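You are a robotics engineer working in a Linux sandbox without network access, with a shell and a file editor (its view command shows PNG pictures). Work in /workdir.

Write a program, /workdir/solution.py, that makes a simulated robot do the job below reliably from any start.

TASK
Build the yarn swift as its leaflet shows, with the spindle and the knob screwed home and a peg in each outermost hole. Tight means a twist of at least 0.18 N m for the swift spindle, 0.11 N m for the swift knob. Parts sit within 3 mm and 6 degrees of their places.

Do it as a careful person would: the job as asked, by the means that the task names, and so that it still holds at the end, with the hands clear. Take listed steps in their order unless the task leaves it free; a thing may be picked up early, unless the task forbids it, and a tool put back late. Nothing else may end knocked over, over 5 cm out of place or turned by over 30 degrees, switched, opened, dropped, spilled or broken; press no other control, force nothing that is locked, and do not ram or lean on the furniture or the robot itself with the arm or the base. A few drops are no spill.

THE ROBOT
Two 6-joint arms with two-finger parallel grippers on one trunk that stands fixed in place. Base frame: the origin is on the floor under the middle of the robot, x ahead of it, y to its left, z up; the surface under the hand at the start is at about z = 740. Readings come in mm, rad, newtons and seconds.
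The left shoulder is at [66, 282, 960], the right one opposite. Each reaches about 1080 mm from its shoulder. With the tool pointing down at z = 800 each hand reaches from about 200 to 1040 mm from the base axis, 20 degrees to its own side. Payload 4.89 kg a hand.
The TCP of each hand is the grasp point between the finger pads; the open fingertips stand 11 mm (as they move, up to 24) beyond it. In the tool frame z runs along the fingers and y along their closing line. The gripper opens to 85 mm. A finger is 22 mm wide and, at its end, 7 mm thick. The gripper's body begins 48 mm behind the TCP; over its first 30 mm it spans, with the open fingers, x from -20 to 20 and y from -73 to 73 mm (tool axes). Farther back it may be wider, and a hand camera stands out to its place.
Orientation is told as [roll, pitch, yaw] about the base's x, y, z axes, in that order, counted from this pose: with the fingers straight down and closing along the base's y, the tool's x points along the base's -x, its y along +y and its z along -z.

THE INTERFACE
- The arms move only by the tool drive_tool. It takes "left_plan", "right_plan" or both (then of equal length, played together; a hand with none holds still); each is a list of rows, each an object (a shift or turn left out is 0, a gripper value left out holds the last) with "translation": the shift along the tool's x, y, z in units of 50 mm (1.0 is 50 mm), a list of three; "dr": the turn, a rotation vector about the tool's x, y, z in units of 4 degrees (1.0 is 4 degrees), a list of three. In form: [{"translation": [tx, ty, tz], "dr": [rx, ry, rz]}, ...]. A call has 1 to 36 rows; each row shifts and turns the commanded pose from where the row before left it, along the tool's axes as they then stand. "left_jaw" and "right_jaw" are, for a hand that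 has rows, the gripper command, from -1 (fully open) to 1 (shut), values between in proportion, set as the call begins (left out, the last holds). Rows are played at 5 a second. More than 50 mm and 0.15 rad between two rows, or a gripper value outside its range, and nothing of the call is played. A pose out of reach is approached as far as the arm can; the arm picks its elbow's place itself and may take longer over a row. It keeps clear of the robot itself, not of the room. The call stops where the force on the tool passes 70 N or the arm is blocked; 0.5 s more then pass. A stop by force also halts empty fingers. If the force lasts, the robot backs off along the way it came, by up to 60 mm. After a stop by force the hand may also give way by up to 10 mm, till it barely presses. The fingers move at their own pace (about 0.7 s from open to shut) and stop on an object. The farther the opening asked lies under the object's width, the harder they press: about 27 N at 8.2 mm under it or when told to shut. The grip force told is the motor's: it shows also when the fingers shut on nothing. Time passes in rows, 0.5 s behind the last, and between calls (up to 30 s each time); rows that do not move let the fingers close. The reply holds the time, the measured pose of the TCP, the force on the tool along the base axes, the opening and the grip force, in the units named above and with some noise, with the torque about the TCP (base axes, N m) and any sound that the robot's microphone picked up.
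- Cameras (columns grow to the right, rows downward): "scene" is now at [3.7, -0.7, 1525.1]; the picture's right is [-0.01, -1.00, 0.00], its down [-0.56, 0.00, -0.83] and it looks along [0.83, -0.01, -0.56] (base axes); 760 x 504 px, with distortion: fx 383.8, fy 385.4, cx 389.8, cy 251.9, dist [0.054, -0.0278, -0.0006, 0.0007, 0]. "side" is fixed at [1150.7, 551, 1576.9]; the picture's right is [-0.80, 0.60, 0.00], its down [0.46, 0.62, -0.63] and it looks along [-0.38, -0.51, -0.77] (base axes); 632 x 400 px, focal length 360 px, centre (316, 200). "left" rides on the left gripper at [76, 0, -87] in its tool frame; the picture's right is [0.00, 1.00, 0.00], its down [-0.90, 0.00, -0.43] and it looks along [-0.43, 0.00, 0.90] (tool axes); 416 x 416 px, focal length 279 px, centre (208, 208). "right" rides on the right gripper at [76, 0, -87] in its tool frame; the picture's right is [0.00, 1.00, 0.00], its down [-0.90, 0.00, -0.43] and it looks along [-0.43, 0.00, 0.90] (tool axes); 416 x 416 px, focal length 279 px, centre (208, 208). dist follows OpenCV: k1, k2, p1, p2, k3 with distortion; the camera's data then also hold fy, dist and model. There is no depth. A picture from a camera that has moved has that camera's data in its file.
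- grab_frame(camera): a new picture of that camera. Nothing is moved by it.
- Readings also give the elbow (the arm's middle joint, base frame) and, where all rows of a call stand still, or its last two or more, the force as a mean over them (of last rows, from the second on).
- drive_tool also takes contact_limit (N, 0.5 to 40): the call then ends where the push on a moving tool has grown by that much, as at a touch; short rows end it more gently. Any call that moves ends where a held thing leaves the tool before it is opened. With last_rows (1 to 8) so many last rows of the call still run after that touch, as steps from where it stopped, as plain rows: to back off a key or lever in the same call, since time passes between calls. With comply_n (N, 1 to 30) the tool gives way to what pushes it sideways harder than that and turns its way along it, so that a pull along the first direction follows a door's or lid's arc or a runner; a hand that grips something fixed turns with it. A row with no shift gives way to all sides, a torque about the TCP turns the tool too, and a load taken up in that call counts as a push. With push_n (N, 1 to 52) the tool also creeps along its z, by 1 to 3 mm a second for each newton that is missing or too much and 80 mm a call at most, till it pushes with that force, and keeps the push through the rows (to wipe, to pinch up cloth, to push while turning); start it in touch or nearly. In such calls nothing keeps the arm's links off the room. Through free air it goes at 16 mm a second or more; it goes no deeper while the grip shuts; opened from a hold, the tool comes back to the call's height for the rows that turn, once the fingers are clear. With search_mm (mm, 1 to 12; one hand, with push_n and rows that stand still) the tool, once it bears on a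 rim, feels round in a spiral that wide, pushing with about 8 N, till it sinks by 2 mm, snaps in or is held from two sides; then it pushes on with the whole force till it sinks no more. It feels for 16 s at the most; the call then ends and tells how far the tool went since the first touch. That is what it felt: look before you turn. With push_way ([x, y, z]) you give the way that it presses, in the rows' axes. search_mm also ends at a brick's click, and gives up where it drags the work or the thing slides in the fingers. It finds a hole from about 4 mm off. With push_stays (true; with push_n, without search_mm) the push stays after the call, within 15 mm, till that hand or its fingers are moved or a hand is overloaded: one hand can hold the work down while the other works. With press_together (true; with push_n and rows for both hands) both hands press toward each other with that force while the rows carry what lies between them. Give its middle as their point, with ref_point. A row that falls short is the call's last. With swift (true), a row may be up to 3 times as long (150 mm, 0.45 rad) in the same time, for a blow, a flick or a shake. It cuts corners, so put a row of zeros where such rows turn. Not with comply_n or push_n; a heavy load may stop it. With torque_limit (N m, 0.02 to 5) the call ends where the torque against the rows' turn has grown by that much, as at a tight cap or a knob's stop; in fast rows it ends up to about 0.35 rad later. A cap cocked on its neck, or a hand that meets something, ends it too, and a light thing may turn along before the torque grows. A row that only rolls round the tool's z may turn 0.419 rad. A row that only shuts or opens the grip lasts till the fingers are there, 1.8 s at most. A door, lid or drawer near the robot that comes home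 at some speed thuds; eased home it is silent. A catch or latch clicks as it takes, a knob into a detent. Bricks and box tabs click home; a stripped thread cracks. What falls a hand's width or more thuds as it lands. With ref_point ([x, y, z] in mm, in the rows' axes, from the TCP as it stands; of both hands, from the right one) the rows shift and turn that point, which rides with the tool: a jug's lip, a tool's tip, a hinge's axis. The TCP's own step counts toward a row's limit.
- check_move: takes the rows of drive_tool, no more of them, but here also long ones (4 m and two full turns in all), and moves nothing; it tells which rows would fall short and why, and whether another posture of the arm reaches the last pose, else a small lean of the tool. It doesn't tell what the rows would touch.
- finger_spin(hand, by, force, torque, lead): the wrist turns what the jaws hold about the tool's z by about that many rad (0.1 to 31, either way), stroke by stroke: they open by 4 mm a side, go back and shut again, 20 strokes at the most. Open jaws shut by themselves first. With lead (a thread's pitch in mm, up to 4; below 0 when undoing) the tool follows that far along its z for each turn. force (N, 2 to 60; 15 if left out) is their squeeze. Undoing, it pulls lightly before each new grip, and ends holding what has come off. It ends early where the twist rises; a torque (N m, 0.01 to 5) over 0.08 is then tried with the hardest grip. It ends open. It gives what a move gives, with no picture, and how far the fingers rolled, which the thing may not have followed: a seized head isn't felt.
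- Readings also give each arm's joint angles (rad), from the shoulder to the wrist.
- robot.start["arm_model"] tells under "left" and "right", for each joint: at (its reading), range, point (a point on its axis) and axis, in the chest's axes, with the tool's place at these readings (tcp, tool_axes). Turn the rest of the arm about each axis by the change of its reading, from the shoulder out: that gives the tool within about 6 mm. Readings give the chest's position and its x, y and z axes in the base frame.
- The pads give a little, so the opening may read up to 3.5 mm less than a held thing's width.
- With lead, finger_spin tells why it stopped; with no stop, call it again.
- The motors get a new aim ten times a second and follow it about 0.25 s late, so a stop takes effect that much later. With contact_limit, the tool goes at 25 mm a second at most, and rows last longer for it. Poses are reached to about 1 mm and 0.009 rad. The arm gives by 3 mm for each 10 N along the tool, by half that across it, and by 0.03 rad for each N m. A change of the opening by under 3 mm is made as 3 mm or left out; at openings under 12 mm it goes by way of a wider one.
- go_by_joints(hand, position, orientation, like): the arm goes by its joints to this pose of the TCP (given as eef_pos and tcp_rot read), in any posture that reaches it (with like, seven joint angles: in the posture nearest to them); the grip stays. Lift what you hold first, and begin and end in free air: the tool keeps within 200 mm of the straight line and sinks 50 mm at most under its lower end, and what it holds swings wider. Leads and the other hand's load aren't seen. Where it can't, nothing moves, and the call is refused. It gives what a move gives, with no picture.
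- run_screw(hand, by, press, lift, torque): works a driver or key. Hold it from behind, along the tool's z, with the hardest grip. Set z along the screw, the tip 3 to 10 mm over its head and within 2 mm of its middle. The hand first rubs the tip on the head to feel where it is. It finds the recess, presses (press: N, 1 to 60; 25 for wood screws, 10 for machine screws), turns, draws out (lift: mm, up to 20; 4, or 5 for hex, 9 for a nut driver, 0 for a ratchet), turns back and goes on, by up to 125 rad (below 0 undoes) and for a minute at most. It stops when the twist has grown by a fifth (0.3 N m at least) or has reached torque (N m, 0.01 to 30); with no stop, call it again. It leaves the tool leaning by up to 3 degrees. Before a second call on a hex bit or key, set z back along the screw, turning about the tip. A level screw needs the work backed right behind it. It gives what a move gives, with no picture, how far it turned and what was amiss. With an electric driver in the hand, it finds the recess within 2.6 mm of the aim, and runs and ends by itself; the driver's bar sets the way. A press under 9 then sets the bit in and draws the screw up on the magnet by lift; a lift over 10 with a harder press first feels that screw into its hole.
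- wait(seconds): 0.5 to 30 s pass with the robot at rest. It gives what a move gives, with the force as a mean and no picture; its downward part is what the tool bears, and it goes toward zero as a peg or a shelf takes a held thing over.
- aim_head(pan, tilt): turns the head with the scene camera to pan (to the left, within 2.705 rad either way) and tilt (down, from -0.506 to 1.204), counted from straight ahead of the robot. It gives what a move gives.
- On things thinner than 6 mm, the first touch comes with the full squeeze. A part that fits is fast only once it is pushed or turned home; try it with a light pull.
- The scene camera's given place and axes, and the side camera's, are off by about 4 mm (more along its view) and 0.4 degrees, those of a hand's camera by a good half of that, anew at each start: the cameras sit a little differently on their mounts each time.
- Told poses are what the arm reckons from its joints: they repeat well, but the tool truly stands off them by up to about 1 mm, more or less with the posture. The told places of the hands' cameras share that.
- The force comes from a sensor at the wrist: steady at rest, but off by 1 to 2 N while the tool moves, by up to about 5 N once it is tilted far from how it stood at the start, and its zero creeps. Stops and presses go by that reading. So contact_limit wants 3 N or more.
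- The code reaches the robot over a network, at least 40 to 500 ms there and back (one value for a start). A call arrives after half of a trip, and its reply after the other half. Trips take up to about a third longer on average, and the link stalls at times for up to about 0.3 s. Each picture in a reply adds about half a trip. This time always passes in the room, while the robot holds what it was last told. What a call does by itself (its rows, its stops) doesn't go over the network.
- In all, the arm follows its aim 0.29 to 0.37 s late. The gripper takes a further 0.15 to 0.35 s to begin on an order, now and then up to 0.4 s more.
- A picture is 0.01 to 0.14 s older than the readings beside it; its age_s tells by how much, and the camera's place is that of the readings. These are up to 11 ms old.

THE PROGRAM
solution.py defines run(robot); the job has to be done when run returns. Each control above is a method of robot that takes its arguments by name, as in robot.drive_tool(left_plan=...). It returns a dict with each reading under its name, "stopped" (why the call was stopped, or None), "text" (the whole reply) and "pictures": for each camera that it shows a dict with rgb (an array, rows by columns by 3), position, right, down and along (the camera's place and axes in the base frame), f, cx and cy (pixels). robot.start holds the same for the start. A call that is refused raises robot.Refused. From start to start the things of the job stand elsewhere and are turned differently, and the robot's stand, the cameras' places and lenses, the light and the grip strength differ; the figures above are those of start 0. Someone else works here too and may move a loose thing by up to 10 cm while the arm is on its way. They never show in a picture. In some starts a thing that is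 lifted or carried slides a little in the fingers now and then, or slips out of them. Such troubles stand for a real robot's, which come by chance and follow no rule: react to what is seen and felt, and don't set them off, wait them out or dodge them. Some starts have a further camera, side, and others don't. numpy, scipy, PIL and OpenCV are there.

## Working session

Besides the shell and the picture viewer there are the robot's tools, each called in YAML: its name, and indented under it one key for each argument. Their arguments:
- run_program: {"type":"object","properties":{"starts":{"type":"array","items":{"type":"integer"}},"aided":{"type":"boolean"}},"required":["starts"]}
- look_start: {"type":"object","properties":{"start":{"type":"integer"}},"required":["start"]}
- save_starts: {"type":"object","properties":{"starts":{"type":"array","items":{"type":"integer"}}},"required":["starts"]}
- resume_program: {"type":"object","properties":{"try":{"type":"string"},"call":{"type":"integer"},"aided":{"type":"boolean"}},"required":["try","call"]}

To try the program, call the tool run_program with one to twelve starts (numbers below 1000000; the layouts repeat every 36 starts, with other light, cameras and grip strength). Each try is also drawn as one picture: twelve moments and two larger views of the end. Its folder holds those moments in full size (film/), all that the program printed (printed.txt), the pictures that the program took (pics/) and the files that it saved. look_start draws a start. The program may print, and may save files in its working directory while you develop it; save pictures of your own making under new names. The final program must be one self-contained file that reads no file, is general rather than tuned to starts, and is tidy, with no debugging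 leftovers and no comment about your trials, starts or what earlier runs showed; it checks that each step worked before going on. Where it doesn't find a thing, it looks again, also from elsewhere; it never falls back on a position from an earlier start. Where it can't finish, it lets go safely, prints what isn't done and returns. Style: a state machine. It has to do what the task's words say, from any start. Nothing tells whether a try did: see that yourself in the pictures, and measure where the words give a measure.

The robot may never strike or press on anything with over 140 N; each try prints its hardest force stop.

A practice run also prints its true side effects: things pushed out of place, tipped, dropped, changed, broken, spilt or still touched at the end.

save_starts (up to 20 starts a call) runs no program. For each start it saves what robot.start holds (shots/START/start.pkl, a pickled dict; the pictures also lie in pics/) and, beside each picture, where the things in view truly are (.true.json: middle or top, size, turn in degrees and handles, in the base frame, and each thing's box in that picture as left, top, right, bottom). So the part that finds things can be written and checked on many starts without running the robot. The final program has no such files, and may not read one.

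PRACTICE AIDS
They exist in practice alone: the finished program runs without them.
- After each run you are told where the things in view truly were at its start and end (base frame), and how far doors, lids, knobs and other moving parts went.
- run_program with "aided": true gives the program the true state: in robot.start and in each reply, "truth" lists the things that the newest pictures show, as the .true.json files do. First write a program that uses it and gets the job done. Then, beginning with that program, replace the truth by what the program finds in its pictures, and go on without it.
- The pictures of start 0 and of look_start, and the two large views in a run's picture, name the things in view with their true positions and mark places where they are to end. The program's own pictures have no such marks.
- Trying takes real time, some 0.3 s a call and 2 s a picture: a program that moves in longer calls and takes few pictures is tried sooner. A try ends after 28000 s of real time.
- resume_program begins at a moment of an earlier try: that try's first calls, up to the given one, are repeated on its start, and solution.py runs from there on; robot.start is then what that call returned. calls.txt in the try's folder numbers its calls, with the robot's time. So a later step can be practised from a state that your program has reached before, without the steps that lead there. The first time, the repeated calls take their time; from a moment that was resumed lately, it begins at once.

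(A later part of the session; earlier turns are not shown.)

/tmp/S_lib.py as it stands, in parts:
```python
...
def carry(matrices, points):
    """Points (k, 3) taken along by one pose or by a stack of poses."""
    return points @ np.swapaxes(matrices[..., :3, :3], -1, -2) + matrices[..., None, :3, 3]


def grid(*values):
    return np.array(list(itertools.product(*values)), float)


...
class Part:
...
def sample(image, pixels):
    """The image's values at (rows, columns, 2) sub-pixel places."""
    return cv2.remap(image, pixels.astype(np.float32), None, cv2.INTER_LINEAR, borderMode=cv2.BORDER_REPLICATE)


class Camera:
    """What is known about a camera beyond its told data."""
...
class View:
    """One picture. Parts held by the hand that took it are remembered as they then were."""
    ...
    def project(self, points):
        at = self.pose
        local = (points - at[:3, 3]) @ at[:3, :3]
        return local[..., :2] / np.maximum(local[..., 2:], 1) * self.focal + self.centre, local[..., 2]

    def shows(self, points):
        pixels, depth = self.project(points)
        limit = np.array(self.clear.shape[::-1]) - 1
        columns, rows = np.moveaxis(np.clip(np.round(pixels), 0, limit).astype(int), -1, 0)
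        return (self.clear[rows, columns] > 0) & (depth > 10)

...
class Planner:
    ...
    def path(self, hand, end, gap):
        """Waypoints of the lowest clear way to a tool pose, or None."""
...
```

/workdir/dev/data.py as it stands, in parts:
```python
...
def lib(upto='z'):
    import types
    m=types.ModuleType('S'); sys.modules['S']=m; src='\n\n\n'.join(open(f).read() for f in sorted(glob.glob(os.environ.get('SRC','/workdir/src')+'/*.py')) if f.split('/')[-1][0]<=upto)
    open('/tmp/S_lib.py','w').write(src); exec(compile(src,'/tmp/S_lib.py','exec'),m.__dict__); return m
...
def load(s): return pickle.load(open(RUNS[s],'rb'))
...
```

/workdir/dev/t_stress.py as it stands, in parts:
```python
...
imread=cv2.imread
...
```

run_program:
  starts: [471,474,478,481,485,491,493,494,497,498,499,503]

```text
start 471: the program ran to its end; ended at 1205 s after 419 calls; force stops 0; side effects: none; picture: runs/045_start471/film.png
truly, at the start (base frame, mm): swift foot middle [743.0, -43.0, 758.0], turned 29.0 degrees; cross foot middle [786.0, -167.0, 758.0], turned 1.0 degrees; nylon washer middle [708.0, 171.0, 753.0], turned -12.0 degrees; nylon washer middle [879.0, 209.0, 753.0], turned 18.0 degrees; swift arm middle [777.0, 343.0, 757.0], turned 1.0 degrees; swift arm middle [775.0, 418.0, 757.0], turned 1.0 degrees; yarn peg middle [738.0, -248.0, 806.0], turned -89.0 degrees; yarn peg middle [788.0, -247.0, 806.0], turned -89.0 degrees; yarn peg middle [838.0, -246.0, 806.0], turned -89.0 degrees; yarn peg middle [888.0, -245.0, 806.0], turned -89.0 degrees; swift spindle middle [816.0, -426.0, 755.0], turned -80.0 degrees; swift knob middle [650.0, 176.0, 760.0], turned -86.0 degrees; yarn swift project board middle [781.0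, 88.0, 744.0], turned -89.0 degrees; peg holder middle [788.0, -247.0, 760.0], turned -89.0 degrees
truly, at the end (base frame, mm): swift foot middle [712.0, 7.0, 758.0], turned 46.0 degrees; cross foot middle [712.0, 7.0, 758.0], turned -44.0 degrees; nylon washer middle [712.0, 7.0, 825.0], turned -21.0 degrees; nylon washer middle [712.0, 6.0, 801.0], turned 77.0 degrees; swift arm middle [712.0, 6.0, 813.0], turned 45.0 degrees; swift arm middle [712.0, 6.0, 813.0], turned -45.0 degrees; yarn peg middle [821.0, 117.0, 856.0], turned -69.0 degrees; yarn peg middle [603.0, -104.0, 856.0], turned -69.0 degrees; yarn peg middle [602.0, 115.0, 856.0], turned -64.0 degrees; yarn peg middle [822.0, -103.0, 856.0], turned -83.0 degrees; swift spindle middle [712.0, 7.0, 796.0], turned -137.0 degrees; swift knob middle [712.0, 7.0, 841.0], turned -92.0 degrees; peg holder middle [788.0, -247.0, 760.0], turned -89.0 degrees
The yarn swift is built.

start 474: the program ran to its end; ended at 1292 s after 500 calls; force stops 0; side effects: none; picture: runs/045_start474/film.png
truly, at the start (base frame, mm): swift foot middle [833.0, -8.0, 758.0], turned 137.0 degrees; cross foot middle [841.0, -192.0, 758.0], turned 1.0 degrees; nylon washer middle [694.0, 208.0, 753.0], turned -35.0 degrees; nylon washer middle [912.0, 260.0, 753.0], turned 19.0 degrees; swift arm middle [835.0, 318.0, 757.0], turned 1.0 degrees; swift arm middle [834.0, 393.0, 757.0], turned 1.0 degrees; yarn peg middle [791.0, -272.0, 806.0], turned -89.0 degrees; yarn peg middle [841.0, -272.0, 806.0], turned -89.0 degrees; yarn peg middle [891.0, -271.0, 806.0], turned -89.0 degrees; yarn peg middle [941.0, -270.0, 806.0], turned -89.0 degrees; swift spindle middle [691.0, 15.0, 764.0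], turned 90.0 degrees; swift knob middle [701.0, 99.0, 760.0], turned -91.0 degrees; peg holder middle [841.0, -272.0, 760.0], turned -89.0 degrees; yarn swift project board middle [838.0, 63.0, 744.0], turned -89.0 degrees
truly, at the end (base frame, mm): swift foot middle [847.0, 102.0, 758.0], turned 120.0 degrees; cross foot middle [847.0, 102.0, 758.0], turned 31.0 degrees; nylon washer middle [848.0, 102.0, 801.0], turned -35.0 degrees; nylon washer middle [847.0, 102.0, 825.0], turned 2.0 degrees; swift arm middle [848.0, 102.0, 813.0], turned -59.0 degrees; swift arm middle [848.0, 102.0, 813.0], turned 31.0 degrees; yarn peg middle [981.0, 181.0, 856.0], turned -51.0 degrees; yarn peg middle [768.0, 235.0, 856.0], turned -50.0 degrees; yarn peg middle [927.0, -31.0, 856.0], turned -75.0 degrees; yarn peg middle [715.0, 22.0, 856.0], turned -70.0 degrees; swift spindle middle [847.0, 102.0, 796.0], turned 82.0 degrees; swift knob middle [847.0, 102.0, 841.0], turned -92.0 degrees
Setback while trying to lay down the swift foot: the swift foot is not where it was
Setback while trying to lay the cross foot into it: the cross foot slipped out of the fingers
The yarn swift is built.

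start 478: the program ran to its end; ended at 1280 s after 426 calls; force stops 0; side effects: none; picture: runs/045_start478/film.png
truly, at the start (base frame, mm): swift foot middle [668.0, 71.0, 758.0], turned 93.0 degrees; cross foot middle [787.0, -239.0, 758.0], turned 1.0 degrees; nylon washer middle [749.0, 409.0, 749.0], turned 95.0 degrees; nylon washer middle [934.0, -83.0, 753.0], turned -23.0 degrees; swift arm middle [808.0, 244.0, 757.0], turned -173.0 degrees; swift arm middle [781.0, 346.0, 757.0], turned 1.0 degrees; yarn peg middle [737.0, -320.0, 806.0], turned -89.0 degrees; yarn peg middle [787.0, -319.0, 806.0], turned -89.0 degrees; yarn peg middle [837.0, -319.0, 806.0], turned -89.0 degrees; yarn peg middle [887.0, -318.0, 806.0], turned -89.0 degrees; swift spindle middle [897.0, -360.0, 764.0], turned 1.0 degrees; swift knob middle [807.0, -145.0, 760.0], turned 55.0 degrees; peg holder middle [787.0, -319.0, 760.0], turned -89.0 degrees; yarn swift project board middle [784.0, 16.0, 744.0], turned -89.0 degrees
truly, at the end (base frame, mm): swift foot middle [714.0, 42.0, 758.0], turned 135.0 degrees; cross foot middle [714.0, 42.0, 758.0], turned 46.0 degrees; nylon washer middle [714.0, 42.0, 825.0], turned 60.0 degrees; nylon washer middle [714.0, 42.0, 801.0], turned -12.0 degrees; swift arm middle [714.0, 42.0, 813.0], turned 137.0 degrees; swift arm middle [714.0, 42.0, 813.0], turned 47.0 degrees; yarn peg middle [608.0, -71.0, 856.0], turned -55.0 degrees; yarn peg middle [820.0, 155.0, 856.0], turned -62.0 degrees; yarn peg middle [601.0, 148.0, 856.0], turned -50.0 degrees; yarn peg middle [827.0, -64.0, 856.0], turned -71.0 degrees; swift spindle middle [714.0, 42.0, 796.0], turned 49.0 degrees; swift knob middle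 [714.0, 42.0, 841.0], turned 83.0 degrees; peg holder middle [788.0, -319.0, 760.0], turned -89.0 degrees
The yarn swift is built.

start 481: the program ran to its end; ended at 1120 s after 427 calls; force stops 0; side effects: none; picture: runs/045_start481/film.png
truly, at the start (base frame, mm): swift foot middle [801.0, 169.0, 758.0], turned 153.0 degrees; cross foot middle [786.0, 17.0, 758.0], turned 1.0 degrees; nylon washer middle [765.0, 460.0, 753.0], turned -163.0 degrees; nylon washer middle [954.0, 139.0, 753.0], turned -53.0 degrees; swift arm middle [775.0, 527.0, 757.0], turned 1.0 degrees; swift arm middle [773.0, 602.0, 757.0], turned 1.0 degrees; yarn peg middle [737.0, -64.0, 806.0], turned -89.0 degrees; yarn peg middle [787.0, -63.0, 806.0], turned -89.0 degrees; yarn peg middle [837.0, -62.0, 806.0], turned -89.0 degrees; yarn peg middle [887.0, -61.0, 806.0], turned -89.0 degrees; swift spindle middle [587.0, 198.0, 754.0], turned 123.0 degrees; swift knob middle [736.0, 331.0, 760.0], turned 11.0 degrees; yarn swift project board middle [780.0, 272.0, 744.0], turned -89.0 degrees; peg holder middle [787.0, -63.0, 760.0], turned -89.0 degrees
truly, at the end (base frame, mm): swift foot middle [743.0, 207.0, 758.0], turned 136.0 degrees; cross foot middle [743.0, 207.0, 758.0], turned 47.0 degrees; nylon washer middle [743.0, 207.0, 825.0], turned -180.0 degrees; nylon washer middle [743.0, 207.0, 801.0], turned -56.0 degrees; swift arm middle [743.0, 207.0, 813.0], turned -45.0 degrees; swift arm middle [743.0, 207.0, 813.0], turned 45.0 degrees; yarn peg middle [632.0, 316.0, 856.0], turned -53.0 degrees; yarn peg middle [851.0, 317.0, 856.0], turned -62.0 degrees; yarn peg middle [853.0, 98.0, 856.0], turned -84.0 degrees; yarn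 peg middle [634.0, 96.0, 856.0], turned -67.0 degrees; swift spindle middle [743.0, 207.0, 796.0], turned -71.0 degrees; swift knob middle [743.0, 207.0, 841.0], turned 5.0 degrees; yarn swift project board middle [781.0, 272.0, 744.0], turned -89.0 degrees
Setback while trying to put on the upper arm: the arm slipped out of the fingers
The yarn swift is built.

start 485: the program ran to its end; ended at 1530 s after 518 calls; force stops 0; side effects: none; picture: runs/045_start485/film.png
truly, at the start (base frame, mm): swift foot middle [803.0, 49.0, 758.0], turned 116.0 degrees; cross foot middle [791.0, -258.0, 758.0], turned 0.0 degrees; nylon washer middle [658.0, 127.0, 753.0], turned 178.0 degrees; nylon washer middle [942.0, -58.0, 753.0], turned -102.0 degrees; swift arm middle [802.0, 267.0, 757.0], turned -175.0 degrees; swift arm middle [792.0, 327.0, 757.0], turned 0.0 degrees; yarn peg middle [741.0, -338.0, 806.0], turned -90.0 degrees; yarn peg middle [791.0, -338.0, 806.0], turned -90.0 degrees; yarn peg middle [841.0, -338.0, 806.0], turned -90.0 degrees; yarn peg middle [891.0, -338.0, 806.0], turned -90.0 degrees; swift spindle middle [681.0, -103.0, 764.0], turned 62.0 degrees; swift knob middle [600.0, -39.0, 752.0], turned -99.0 degrees; peg holder middle [791.0, -338.0, 760.0], turned -90.0 degrees; yarn swift project board middle [792.0, -3.0, 744.0], turned -90.0 degrees
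truly, at the end (base frame, mm): swift foot middle [761.0, 65.0, 758.0], turned 104.0 degrees; cross foot middle [762.0, 65.0, 758.0], turned 15.0 degrees; nylon washer middle [762.0, 65.0, 801.0], turned -179.0 degrees; nylon washer middle [761.0, 65.0, 825.0], turned -95.0 degrees; swift arm middle [762.0, 65.0, 813.0], turned 103.0 degrees; swift arm middle [761.0, 65.0, 813.0], turned 13.0 degrees; yarn peg middle [912.0, 101.0, 856.0], turned -63.0 degrees; yarn peg middle [611.0, 29.0, 856.0], turned -53.0 degrees; yarn peg middle [726.0, 216.0, 856.0], turned -41.0 degrees; yarn peg middle [797.0, -86.0, 856.0], turned -164.0 degrees; swift spindle middle [761.0, 65.0, 796.0], turned 82.0 degrees; swift knob middle [761.0, 65.0, 841.0], turned -94.0 degrees; peg holder middle [792.0, -338.0, 760.0], turned -90.0 degrees
Setback while trying to stand a peg in each outermost hole: the peg slipped out of the fingers
Setback while trying to stand a peg in each outermost hole: the peg slipped out of the fingers
The yarn swift is built.

start 491: the program ran to its end; ended at 1250 s after 450 calls; force stops 0; side effects: none; picture: runs/045_start491/film.png
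truly, at the start (base frame, mm): swift foot middle [787.0, 34.0, 758.0], turned 21.0 degrees; cross foot middle [835.0, -193.0, 758.0], turned -1.0 degrees; nylon washer middle [751.0, 152.0, 753.0], turned 52.0 degrees; nylon washer middle [946.0, -14.0, 753.0], turned -159.0 degrees; swift arm middle [876.0, 341.0, 757.0], turned 177.0 degrees; swift arm middle [840.0, 392.0, 757.0], turned -1.0 degrees; yarn peg middle [784.0, -272.0, 806.0], turned -91.0 degrees; yarn peg middle [834.0, -273.0, 806.0], turned -91.0 degrees; yarn peg middle [884.0, -273.0, 806.0], turned -91.0 degrees; yarn peg middle [934.0, -274.0, 806.0], turned -91.0 degrees; swift spindle middle [816.0, -312.0, 763.0], turned -78.0 degrees; swift knob middle [803.0, -89.0, 760.0], turned 61.0 degrees; peg holder middle [834.0, -273.0, 760.0], turned -91.0 degrees
truly, at the end (base frame, mm): swift foot middle [768.0, 34.0, 758.0], turned 44.0 degrees; cross foot middle [767.0, 34.0, 758.0], turned -46.0 degrees; nylon washer middle [768.0, 34.0, 801.0], turned 40.0 degrees; nylon washer middle [768.0, 34.0, 825.0], turned -154.0 degrees; swift arm middle [767.0, 34.0, 813.0], turned -136.0 degrees; swift arm middle [767.0, 34.0, 813.0], turned -46.0 degrees; yarn peg middle [659.0, 145.0, 856.0], turned -59.0 degrees; yarn peg middle [878.0, 142.0, 856.0], turned -68.0 degrees; yarn peg middle [876.0, -77.0, 856.0], turned -73.0 degrees; yarn peg middle [657.0, -74.0, 856.0], turned -71.0 degrees; swift spindle middle [768.0, 34.0, 796.0], turned 117.0 degrees; swift knob middle [768.0, 34.0, 841.0], turned 72.0 degrees
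Setback while trying to put on the lower washer: the fingers did not get the washer right
The yarn swift is built.

start 493: the program ran to its end; ended at 1244 s after 448 calls; force stops 0; side effects: none; picture: runs/045_start493/film.png
truly, at the start (base frame, mm): swift foot middle [705.0, -45.0, 758.0], turned -169.0 degrees; cross foot middle [795.0, -224.0, 758.0], turned 1.0 degrees; nylon washer middle [733.0, 418.0, 750.0], turned -66.0 degrees; nylon washer middle [925.0, -72.0, 753.0], turned -97.0 degrees; swift arm middle [785.0, 286.0, 757.0], turned 1.0 degrees; swift arm middle [783.0, 361.0, 757.0], turned 1.0 degrees; yarn peg middle [747.0, -305.0, 806.0], turned -89.0 degrees; yarn peg middle [797.0, -304.0, 806.0], turned -89.0 degrees; yarn peg middle [847.0, -303.0, 806.0], turned -89.0 degrees; yarn peg middle [897.0, -302.0, 806.0], turned -89.0 degrees; swift spindle middle [773.0, -153.0, 764.0], turned 158.0 degrees; swift knob middle [819.0, 55.0, 760.0], turned -163.0 degrees; yarn swift project board middle [790.0, 31.0, 744.0], turned -89.0 degrees; peg holder middle [797.0, -304.0, 760.0], turned -89.0 degrees
truly, at the end (base frame, mm): swift foot middle [720.0, 51.0, 758.0], turned -133.0 degrees; cross foot middle [720.0, 51.0, 758.0], turned -43.0 degrees; nylon washer middle [720.0, 52.0, 825.0], turned -109.0 degrees; nylon washer middle [720.0, 52.0, 801.0], turned -73.0 degrees; swift arm middle [721.0, 52.0, 813.0], turned 47.0 degrees; swift arm middle [721.0, 52.0, 813.0], turned -43.0 degrees; yarn peg middle [826.0, 165.0, 856.0], turned -53.0 degrees; yarn peg middle [615.0, -61.0, 856.0], turned -67.0 degrees; yarn peg middle [607.0, 157.0, 856.0], turned -57.0 degrees; yarn peg middle [835.0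, -53.0, 856.0], turned -64.0 degrees; swift spindle middle [720.0, 51.0, 796.0], turned -85.0 degrees; swift knob middle [720.0, 51.0, 841.0], turned -149.0 degrees; peg holder middle [798.0, -304.0, 760.0], turned -89.0 degrees
The yarn swift is built.

start 494: the program ran to its end; ended at 1272 s after 428 calls; force stops 0; side effects: none; picture: runs/045_start494/film.png
truly, at the start (base frame, mm): swift foot middle [876.0, -44.0, 758.0], turned 151.0 degrees; cross foot middle [839.0, -268.0, 758.0], turned 1.0 degrees; nylon washer middle [693.0, 23.0, 753.0], turned 61.0 degrees; nylon washer middle [893.0, 97.0, 753.0], turned 45.0 degrees; swift arm middle [833.0, 241.0, 757.0], turned 1.0 degrees; swift arm middle [832.0, 316.0, 757.0], turned 1.0 degrees; yarn peg middle [790.0, -349.0, 806.0], turned -89.0 degrees; yarn peg middle [840.0, -348.0, 806.0], turned -89.0 degrees; yarn peg middle [890.0, -348.0, 806.0], turned -89.0 degrees; yarn peg middle [940.0, -347.0, 806.0], turned -89.0 degrees; swift spindle middle [689.0, -258.0, 764.0], turned -80.0 degrees; swift knob middle [749.0, 112.0, 760.0], turned -125.0 degrees; peg holder middle [840.0, -348.0, 760.0], turned -89.0 degrees
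truly, at the end (base frame, mm): swift foot middle [787.0, -84.0, 758.0], turned 165.0 degrees; cross foot middle [787.0, -83.0, 758.0], turned 75.0 degrees; nylon washer middle [787.0, -84.0, 825.0], turned 53.0 degrees; nylon washer middle [788.0, -84.0, 801.0], turned 31.0 degrees; swift arm middle [788.0, -84.0, 813.0], turned -15.0 degrees; swift arm middle [787.0, -84.0, 813.0], turned -105.0 degrees; yarn peg middle [746.0, -234.0, 856.0], turned -75.0 degrees; yarn peg middle [829.0, 65.0, 856.0], turned -64.0 degrees; yarn peg middle [937.0, -125.0, 856.0], turned -72.0 degrees; yarn peg middle [638.0, -43.0, 856.0], turned -70.0 degrees; swift spindle middle [787.0, -84.0, 796.0], turned -98.0 degrees; swift knob middle [787.0, -84.0, 841.0], turned -134.0 degrees; peg holder middle [840.0, -349.0, 760.0], turned -89.0 degrees
Setback while trying to lay down the swift foot: the swift foot slipped out of the fingers
The yarn swift is built.

start 497: the program ran to its end; ended at 1226 s after 426 calls; force stops 0; side effects: none; picture: runs/045_start497/film.png
truly, at the start (base frame, mm): swift foot middle [813.0, 190.0, 758.0], turned -84.0 degrees; cross foot middle [790.0, -74.0, 758.0], turned 0.0 degrees; nylon washer middle [813.0, 563.0, 752.0], turned 74.0 degrees; nylon washer middle [894.0, 66.0, 753.0], turned -147.0 degrees; swift arm middle [717.0, 260.0, 757.0], turned 97.0 degrees; swift arm middle [792.0, 511.0, 757.0], turned 0.0 degrees; yarn peg middle [740.0, -154.0, 806.0], turned -90.0 degrees; yarn peg middle [790.0, -154.0, 806.0], turned -90.0 degrees; yarn peg middle [840.0, -155.0, 806.0], turned -90.0 degrees; yarn peg middle [890.0, -155.0, 806.0], turned -90.0 degrees; swift spindle middle [628.0,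 139.0, 764.0], turned -167.0 degrees; swift knob middle [612.0, -72.0, 760.0], turned -63.0 degrees; peg holder middle [790.0, -154.0, 760.0], turned -90.0 degrees; yarn swift project board middle [791.0, 181.0, 744.0], turned -90.0 degrees
truly, at the end (base frame, mm): swift foot middle [740.0, 229.0, 758.0], turned -89.0 degrees; cross foot middle [740.0, 229.0, 758.0], turned 0.0 degrees; nylon washer middle [740.0, 229.0, 825.0], turned 39.0 degrees; nylon washer middle [741.0, 229.0, 801.0], turned -136.0 degrees; swift arm middle [740.0, 229.0, 813.0], turned 89.0 degrees; swift arm middle [740.0, 229.0, 813.0], turned -1.0 degrees; yarn peg middle [895.0, 227.0, 856.0], turned -62.0 degrees; yarn peg middle [742.0, 384.0, 856.0], turned -53.0 degrees; yarn peg middle [585.0, 232.0, 856.0], turned -59.0 degrees; yarn peg middle [738.0, 74.0, 856.0], turned -74.0 degrees; swift spindle middle [740.0, 229.0, 796.0], turned -177.0 degrees; swift knob middle [740.0, 229.0, 841.0], turned -27.0 degrees
The yarn swift is built.

start 498: the program ran to its end; ended at 1211 s after 423 calls; force stops 0; side effects: none; picture: runs/045_start498/film.png
truly, at the start (base frame, mm): swift foot middle [824.0, 56.0, 758.0], turned 48.0 degrees; cross foot middle [801.0, -228.0, 758.0], turned 1.0 degrees; nylon washer middle [679.0, 112.0, 753.0], turned 157.0 degrees; nylon washer middle [850.0, 222.0, 753.0], turned 82.0 degrees; swift arm middle [793.0, 282.0, 757.0], turned 1.0 degrees; swift arm middle [792.0, 357.0, 757.0], turned 1.0 degrees; yarn peg middle [753.0, -309.0, 806.0], turned -89.0 degrees; yarn peg middle [803.0, -308.0, 806.0], turned -89.0 degrees; yarn peg middle [853.0, -307.0, 806.0], turned -89.0 degrees; yarn peg middle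 [903.0, -306.0, 806.0], turned -89.0 degrees; swift spindle middle [936.0, -396.0, 755.0], turned 82.0 degrees; swift knob middle [714.0, -162.0, 760.0], turned -131.0 degrees; peg holder middle [803.0, -308.0, 760.0], turned -89.0 degrees; yarn swift project board middle [797.0, 27.0, 744.0], turned -89.0 degrees
truly, at the end (base frame, mm): swift foot middle [729.0, -34.0, 758.0], turned 45.0 degrees; cross foot middle [729.0, -34.0, 758.0], turned -44.0 degrees; nylon washer middle [729.0, -33.0, 801.0], turned 146.0 degrees; nylon washer middle [729.0, -34.0, 825.0], turned 68.0 degrees; swift arm middle [729.0, -34.0, 813.0], turned 46.0 degrees; swift arm middle [729.0, -34.0, 813.0], turned -44.0 degrees; yarn peg middle [616.0, 73.0, 856.0], turned -55.0 degrees; yarn peg middle [841.0, -141.0, 856.0], turned -73.0 degrees; yarn peg middle [836.0, 78.0, 856.0], turned -70.0 degrees; yarn peg middle [622.0, -146.0, 856.0], turned -73.0 degrees; swift spindle middle [729.0, -34.0, 796.0], turned -72.0 degrees; swift knob middle [729.0, -34.0, 841.0], turned 137.0 degrees; peg holder middle [803.0, -308.0, 760.0], turned -89.0 degrees
The yarn swift is built.

start 499: the program ran to its end; ended at 1259 s after 465 calls; force stops 0; side effects: none; picture: runs/045_start499/film.png
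truly, at the start (base frame, mm): swift foot middle [811.0, 127.0, 758.0], turned -41.0 degrees; cross foot middle [799.0, -85.0, 758.0], turned 1.0 degrees; nylon washer middle [777.0, 367.0, 753.0], turned -101.0 degrees; nylon washer middle [957.0, 258.0, 753.0], turned 132.0 degrees; swift arm middle [792.0, 425.0, 757.0], turned 1.0 degrees; swift arm middle [791.0, 500.0, 757.0], turned 1.0 degrees; yarn peg middle [750.0, -165.0, 806.0], turned -89.0 degrees; yarn peg middle [800.0, -165.0, 806.0], turned -89.0 degrees; yarn peg middle [850.0, -164.0, 806.0], turned -89.0 degrees; yarn peg middle [900.0, -163.0, 806.0], turned -89.0 degrees; swift spindle middle [607.0, -9.0, 755.0], turned -49.0 degrees; swift knob middle [655.0, 131.0, 760.0], turned -39.0 degrees; yarn swift project board middle [796.0, 170.0, 744.0], turned -89.0 degrees; peg holder middle [800.0, -165.0, 760.0], turned -89.0 degrees
truly, at the end (base frame, mm): swift foot middle [758.0, 111.0, 758.0], turned -60.0 degrees; cross foot middle [758.0, 111.0, 758.0], turned 30.0 degrees; nylon washer middle [758.0, 111.0, 825.0], turned -127.0 degrees; nylon washer middle [759.0, 111.0, 801.0], turned 114.0 degrees; swift arm middle [758.0, 111.0, 813.0], turned -59.0 degrees; swift arm middle [758.0, 111.0, 813.0], turned 31.0 degrees; yarn peg middle [892.0, 190.0, 856.0], turned -74.0 degrees; yarn peg middle [680.0, 245.0, 856.0], turned -54.0 degrees; yarn peg middle [837.0, -22.0, 856.0], turned -80.0 degrees; yarn peg middle [625.0, 32.0, 856.0], turned -73.0 degrees; swift spindle middle [758.0, 111.0, 796.0], turned -47.0 degrees; swift knob middle [758.0, 111.0, 841.0], turned -32.0 degrees
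Setback while trying to lay down the swift foot: the knob is not where it was
The yarn swift is built.

start 503: the program ran to its end; ended at 1176 s after 435 calls; force stops 0; side effects: none; picture: runs/045_start503/film.png
truly, at the start (base frame, mm): swift foot middle [749.0, 50.0, 758.0], turned -175.0 degrees; cross foot middle [831.0, -201.0, 758.0], turned 0.0 degrees; nylon washer middle [772.0, 127.0, 753.0], turned -135.0 degrees; nylon washer middle [909.0, 103.0, 753.0], turned 61.0 degrees; swift arm middle [865.0, 241.0, 757.0], turned -160.0 degrees; swift arm middle [834.0, 384.0, 757.0], turned 0.0 degrees; yarn peg middle [781.0, -281.0, 806.0], turned -90.0 degrees; yarn peg middle [831.0, -281.0, 806.0], turned -90.0 degrees; yarn peg middle [881.0, -281.0, 806.0], turned -90.0 degrees; yarn peg middle [931.0, -282.0, 806.0], turned -90.0 degrees; swift spindle middle [790.0, -132.0, 764.0], turned -25.0 degrees; swift knob middle [782.0, -31.0, 760.0], turned 39.0 degrees; peg holder middle [831.0, -281.0, 760.0], turned -90.0 degrees; yarn swift project board middle [832.0, 54.0, 744.0], turned -90.0 degrees
truly, at the end (base frame, mm): swift foot middle [843.0, 42.0, 758.0], turned -180.0 degrees; cross foot middle [843.0, 42.0, 758.0], turned 90.0 degrees; nylon washer middle [843.0, 42.0, 825.0], turned -146.0 degrees; nylon washer middle [843.0, 41.0, 801.0], turned 57.0 degrees; swift arm middle [843.0, 41.0, 813.0], turned 179.0 degrees; swift arm middle [843.0, 41.0, 813.0], turned -92.0 degrees; yarn peg middle [847.0, 196.0, 856.0], turned -60.0 degrees; yarn peg middle [838.0, -114.0, 856.0], turned -80.0 degrees; yarn peg middle [688.0, 45.0, 856.0], turned -65.0 degrees; yarn peg middle [998.0, 37.0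, 856.0], turned -62.0 degrees; swift spindle middle [843.0, 42.0, 796.0], turned -108.0 degrees; swift knob middle [843.0, 42.0, 841.0], turned 40.0 degrees
The yarn swift is built.
```

```bash
cd /workdir; cp solution.py /tmp/solution_045.py; rm -rf /tmp/src_045; cp -r src /tmp/src_045; cmp solution.py runs/045_start503/solution.py && echo same; cat /tmp/cov_new.txt | cut -c1-170 | awk '{print $1}' | sort | uniq -c; grep FAIL /tmp/cov_new.txt | cut -c1-250; grep -F '[' /tmp/cov_new.txt | grep -E '\| .*\[' | cut -c1-250; python - <<'E'
from PIL import Image
print(Image.open('/workdir/runs/045_start485/film.png').size)
E
ls runs/045_start485/film
```

```text
same
     70 ok
ok   5052 27 PEGS slip peg [796.  -3. 757.] t90 y-164 | Rpe4 [there is no clear way for the right hand] Lpe4 26s
(1280, 1000)
00_0s.png
01_35s.png
02_64s.png
03_136s.png
04_205s.png
05_262s.png
06_460s.png
07_571s.png
08_806s.png
09_1222s.png
10_1355s.png
11_1530s.png
```

View /workdir/runs/045_start485/film.png

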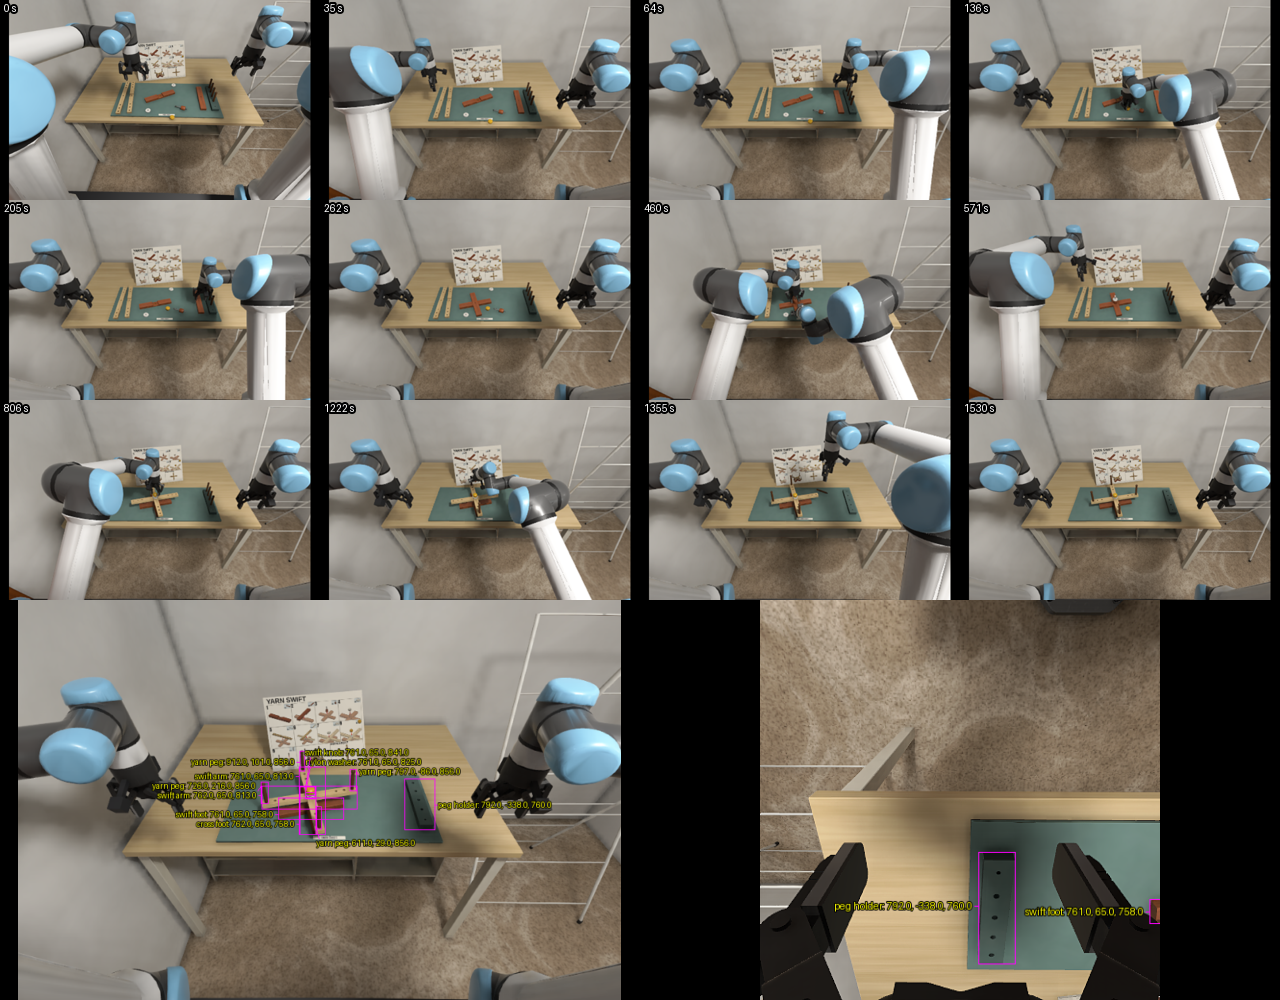

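```bash
cd /workdir; export OMP_NUM_THREADS=1 OPENBLAS_NUM_THREADS=1; cat > /tmp/br.py <<'E'
import sys,glob,json,pickle; sys.path.insert(0,'/workdir/dev')
import data,numpy as np,cv2
S=data.lib(); B=pickle.load(open('/tmp/boards.pkl','rb')); out={}
for run in sorted(glob.glob('/workdir/runs/0[2-4]*_start*')):
    n=int(run.split('start')[-1])
    if n%36 not in B: continue
    for c in('left','right'):
        fs=[f for f in sorted(glob.glob(run+f'/pics/0[0-6]?_{c}.png')) if '/000_' not in f][:4]
        if (n,c) in out or len(fs)<4: continue
        px=[]
        for f in fs:
            pic=json.load(open(f[:-3]+'json')); pic['rgb']=cv2.imread(f)[...,::-1]; b=S.Part('b',S.BOARD,B[n%36]); v=S.View(pic,S.Camera(),b)
            p=S.carry(b.pose,S.grid(range(-170,171,10),range(-370,371,10),[4.5])); q=v.project(p[v.shows(p)])[0]
            q=q[q[:,1]<240]
            if len(q): px.append(S.sample(v.rgb,q[None])[0])
        if not px: continue
        px=np.vstack(px); bare=px[:,0]<=px[:,1]
        out[n,c]=(round(float(np.median(px[bare,1]))),round(float((px[bare,1]>246).mean()),3),run.split('/')[-1],c)
L=sorted(out.values()); print(len(L)); print(L[:3]); [print(x) for x in L[-10:]]
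E
python /tmp/br.py; cat dev/t_stress.py
```

```text
# the first survey under made-up camera faults
import sys,time; sys.path.insert(0,'/workdir/dev')
import data,tr,numpy as np,cv2
S=data.lib(); rng=np.random.default_rng(0)
FAULTS={'warm':((1.25,1,.82),0,0),'cool':((.78,1,1.25),0,0),'green':((.88,1.08,.88),0,0),'dark':((.45,)*3,0,2),'bright':((1.55,)*3,0,0),'blur':((1,)*3,1.4,0),'noise':((1,)*3,0,9)}
imread=cv2.imread
for name in sys.argv[1:]:
  for fault,(gain,blur,noise) in FAULTS.items():
    def rd(f):
        im=imread(f).astype(np.float32)*np.float32(gain[::-1])
        if blur: im=cv2.GaussianBlur(im,(0,0),blur)
        return (im+rng.normal(0,noise,im.shape)).clip(0,255).astype(np.uint8)
    cv2.imread=rd
    r=tr.Run(S,name); e=18; sc=r.scene(e); idx=[0,1,2,3,9,10,11,12]
    for i in idx: r.v[i]['corr']=[v['corr'] for v in r.v[e:] if v['cam']==r.v[i]['cam']][0]; r.v[i].pop('green')
    views=[r.view(i,sc) for i in idx]; known=[(p.name.split()[-1],p.position.copy()) for p in sc.parts]
    for p in sc.parts+[sc.holder]: p.pose=None
    res=[]
    for p in sc.parts:
        s=S.search(p,views,sc.things(sc.leaflet),sc.board)
        d=999 if p.pose is None else min(S.norm(q-p.position) for n,q in known if n==p.name.split()[-1])
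        res.append(f"{p.name.split()[-1][:2]}{s*100:.0f}"+(f"(!{d:.0f})" if d>8 else ''))
    print(name[-8:],fault,*res,flush=True)
numpy/_core/fromnumeric.py:3860: RuntimeWarning: Mean of empty slice.
  return _methods._mean(a, axis=axis, dtype=dtype,
numpy/_core/_methods.py:144: RuntimeWarning: invalid value encountered in divide
  ret = ret.dtype.type(ret / rcount)
Traceback (most recent call last):
  File "/tmp/br.py", line 18, in <module>
    out[n,c]=(round(float(np.median(px[bare,1]))),round(float((px[bare,1]>246).mean()),3),run.split('/')[-1],c)
              ~~~~~^^^^^^^^^^^^^^^^^^^^^^^^^^^^^^
ValueError: cannot convert float NaN to integer
```

```bash
cd /workdir; export OMP_NUM_THREADS=1 OPENBLAS_NUM_THREADS=1; sed -i 's/bare=px\[:,0\]<=px\[:,1\]/k=(px[:,0]+4)\/(px[:,1]+4); bare=k<=np.percentile(k,60)/' /tmp/br.py; python /tmp/br.py; python - <<'E'
import cv2,numpy as np
for f,pts in (('009',[(100,100),(30,30),(130,60),(160,50),(160,150),(163,180),(205,120),(205,170),(300,100),(300,250),(370,220),(185,100),(232,100)]),('012',[(200,50),(60,200),(100,90),(120,110),(50,20),(70,158),(345,120),(320,180),(250,150)]),('014',[(90,170),(130,220),(23,198),(190,155),(265,275),(250,130),(335,170),(310,280)])):
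    im=cv2.GaussianBlur(cv2.imread(f'/workdir/runs/043_start455/pics/{f}_left.png'),(0,0),.7)[...,::-1]
    print(f,[(p,im[p[1],p[0]].tolist()) for p in pts])
E
```

```text
249
[(86, 0.0, '043_start394', 'right'), (89, 0.0, '038_start378', 'right'), (94, 0.0, '020_start5', 'right')]
(157, 0.0, '033_start148', 'left')
(158, 0.0, '026_start66', 'right')
(161, 0.0, '027_start73', 'left')
(163, 0.0, '028_start111', 'right')
(163, 0.0, '038_start379', 'left')
(167, 0.0, '045_start494', 'left')
(173, 0.0, '026_start40', 'left')
(173, 0.0, '026_start66', 'left')
(180, 0.0, '033_start147', 'left')
(254, 0.704, '043_start455', 'left')
009 [((100, 100), [210, 246, 226]), ((30, 30), [226, 255, 243]), ((130, 60), [212, 247, 228]), ((160, 50), [255, 255, 245]), ((160, 150), [255, 255, 234]), ((163, 180), [234, 231, 206]), ((205, 120), [254, 254, 232]), ((205, 170), [254, 253, 228]), ((300, 100), [255, 254, 215]), ((300, 250), [255, 253, 190]), ((370, 220), [216, 180, 134]), ((185, 100), [171, 197, 181]), ((232, 100), [188, 220, 202])]
012 [((200, 50), [242, 255, 255]), ((60, 200), [254, 254, 252]), ((100, 90), [253, 186, 129]), ((120, 110), [254, 193, 131]), ((50, 20), [255, 205, 138]), ((70, 158), [182, 176, 169]), ((345, 120), [255, 253, 205]), ((320, 180), [241, 238, 198]), ((250, 150), [218, 254, 237])]
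014 [((90, 170), [253, 197, 123]), ((130, 220), [254, 196, 130]), ((23, 198), [255, 255, 103]), ((190, 155), [255, 255, 255]), ((265, 275), [179, 206, 191]), ((250, 130), [254, 255, 255]), ((335, 170), [255, 255, 254]), ((310, 280), [115, 106, 95])]
```

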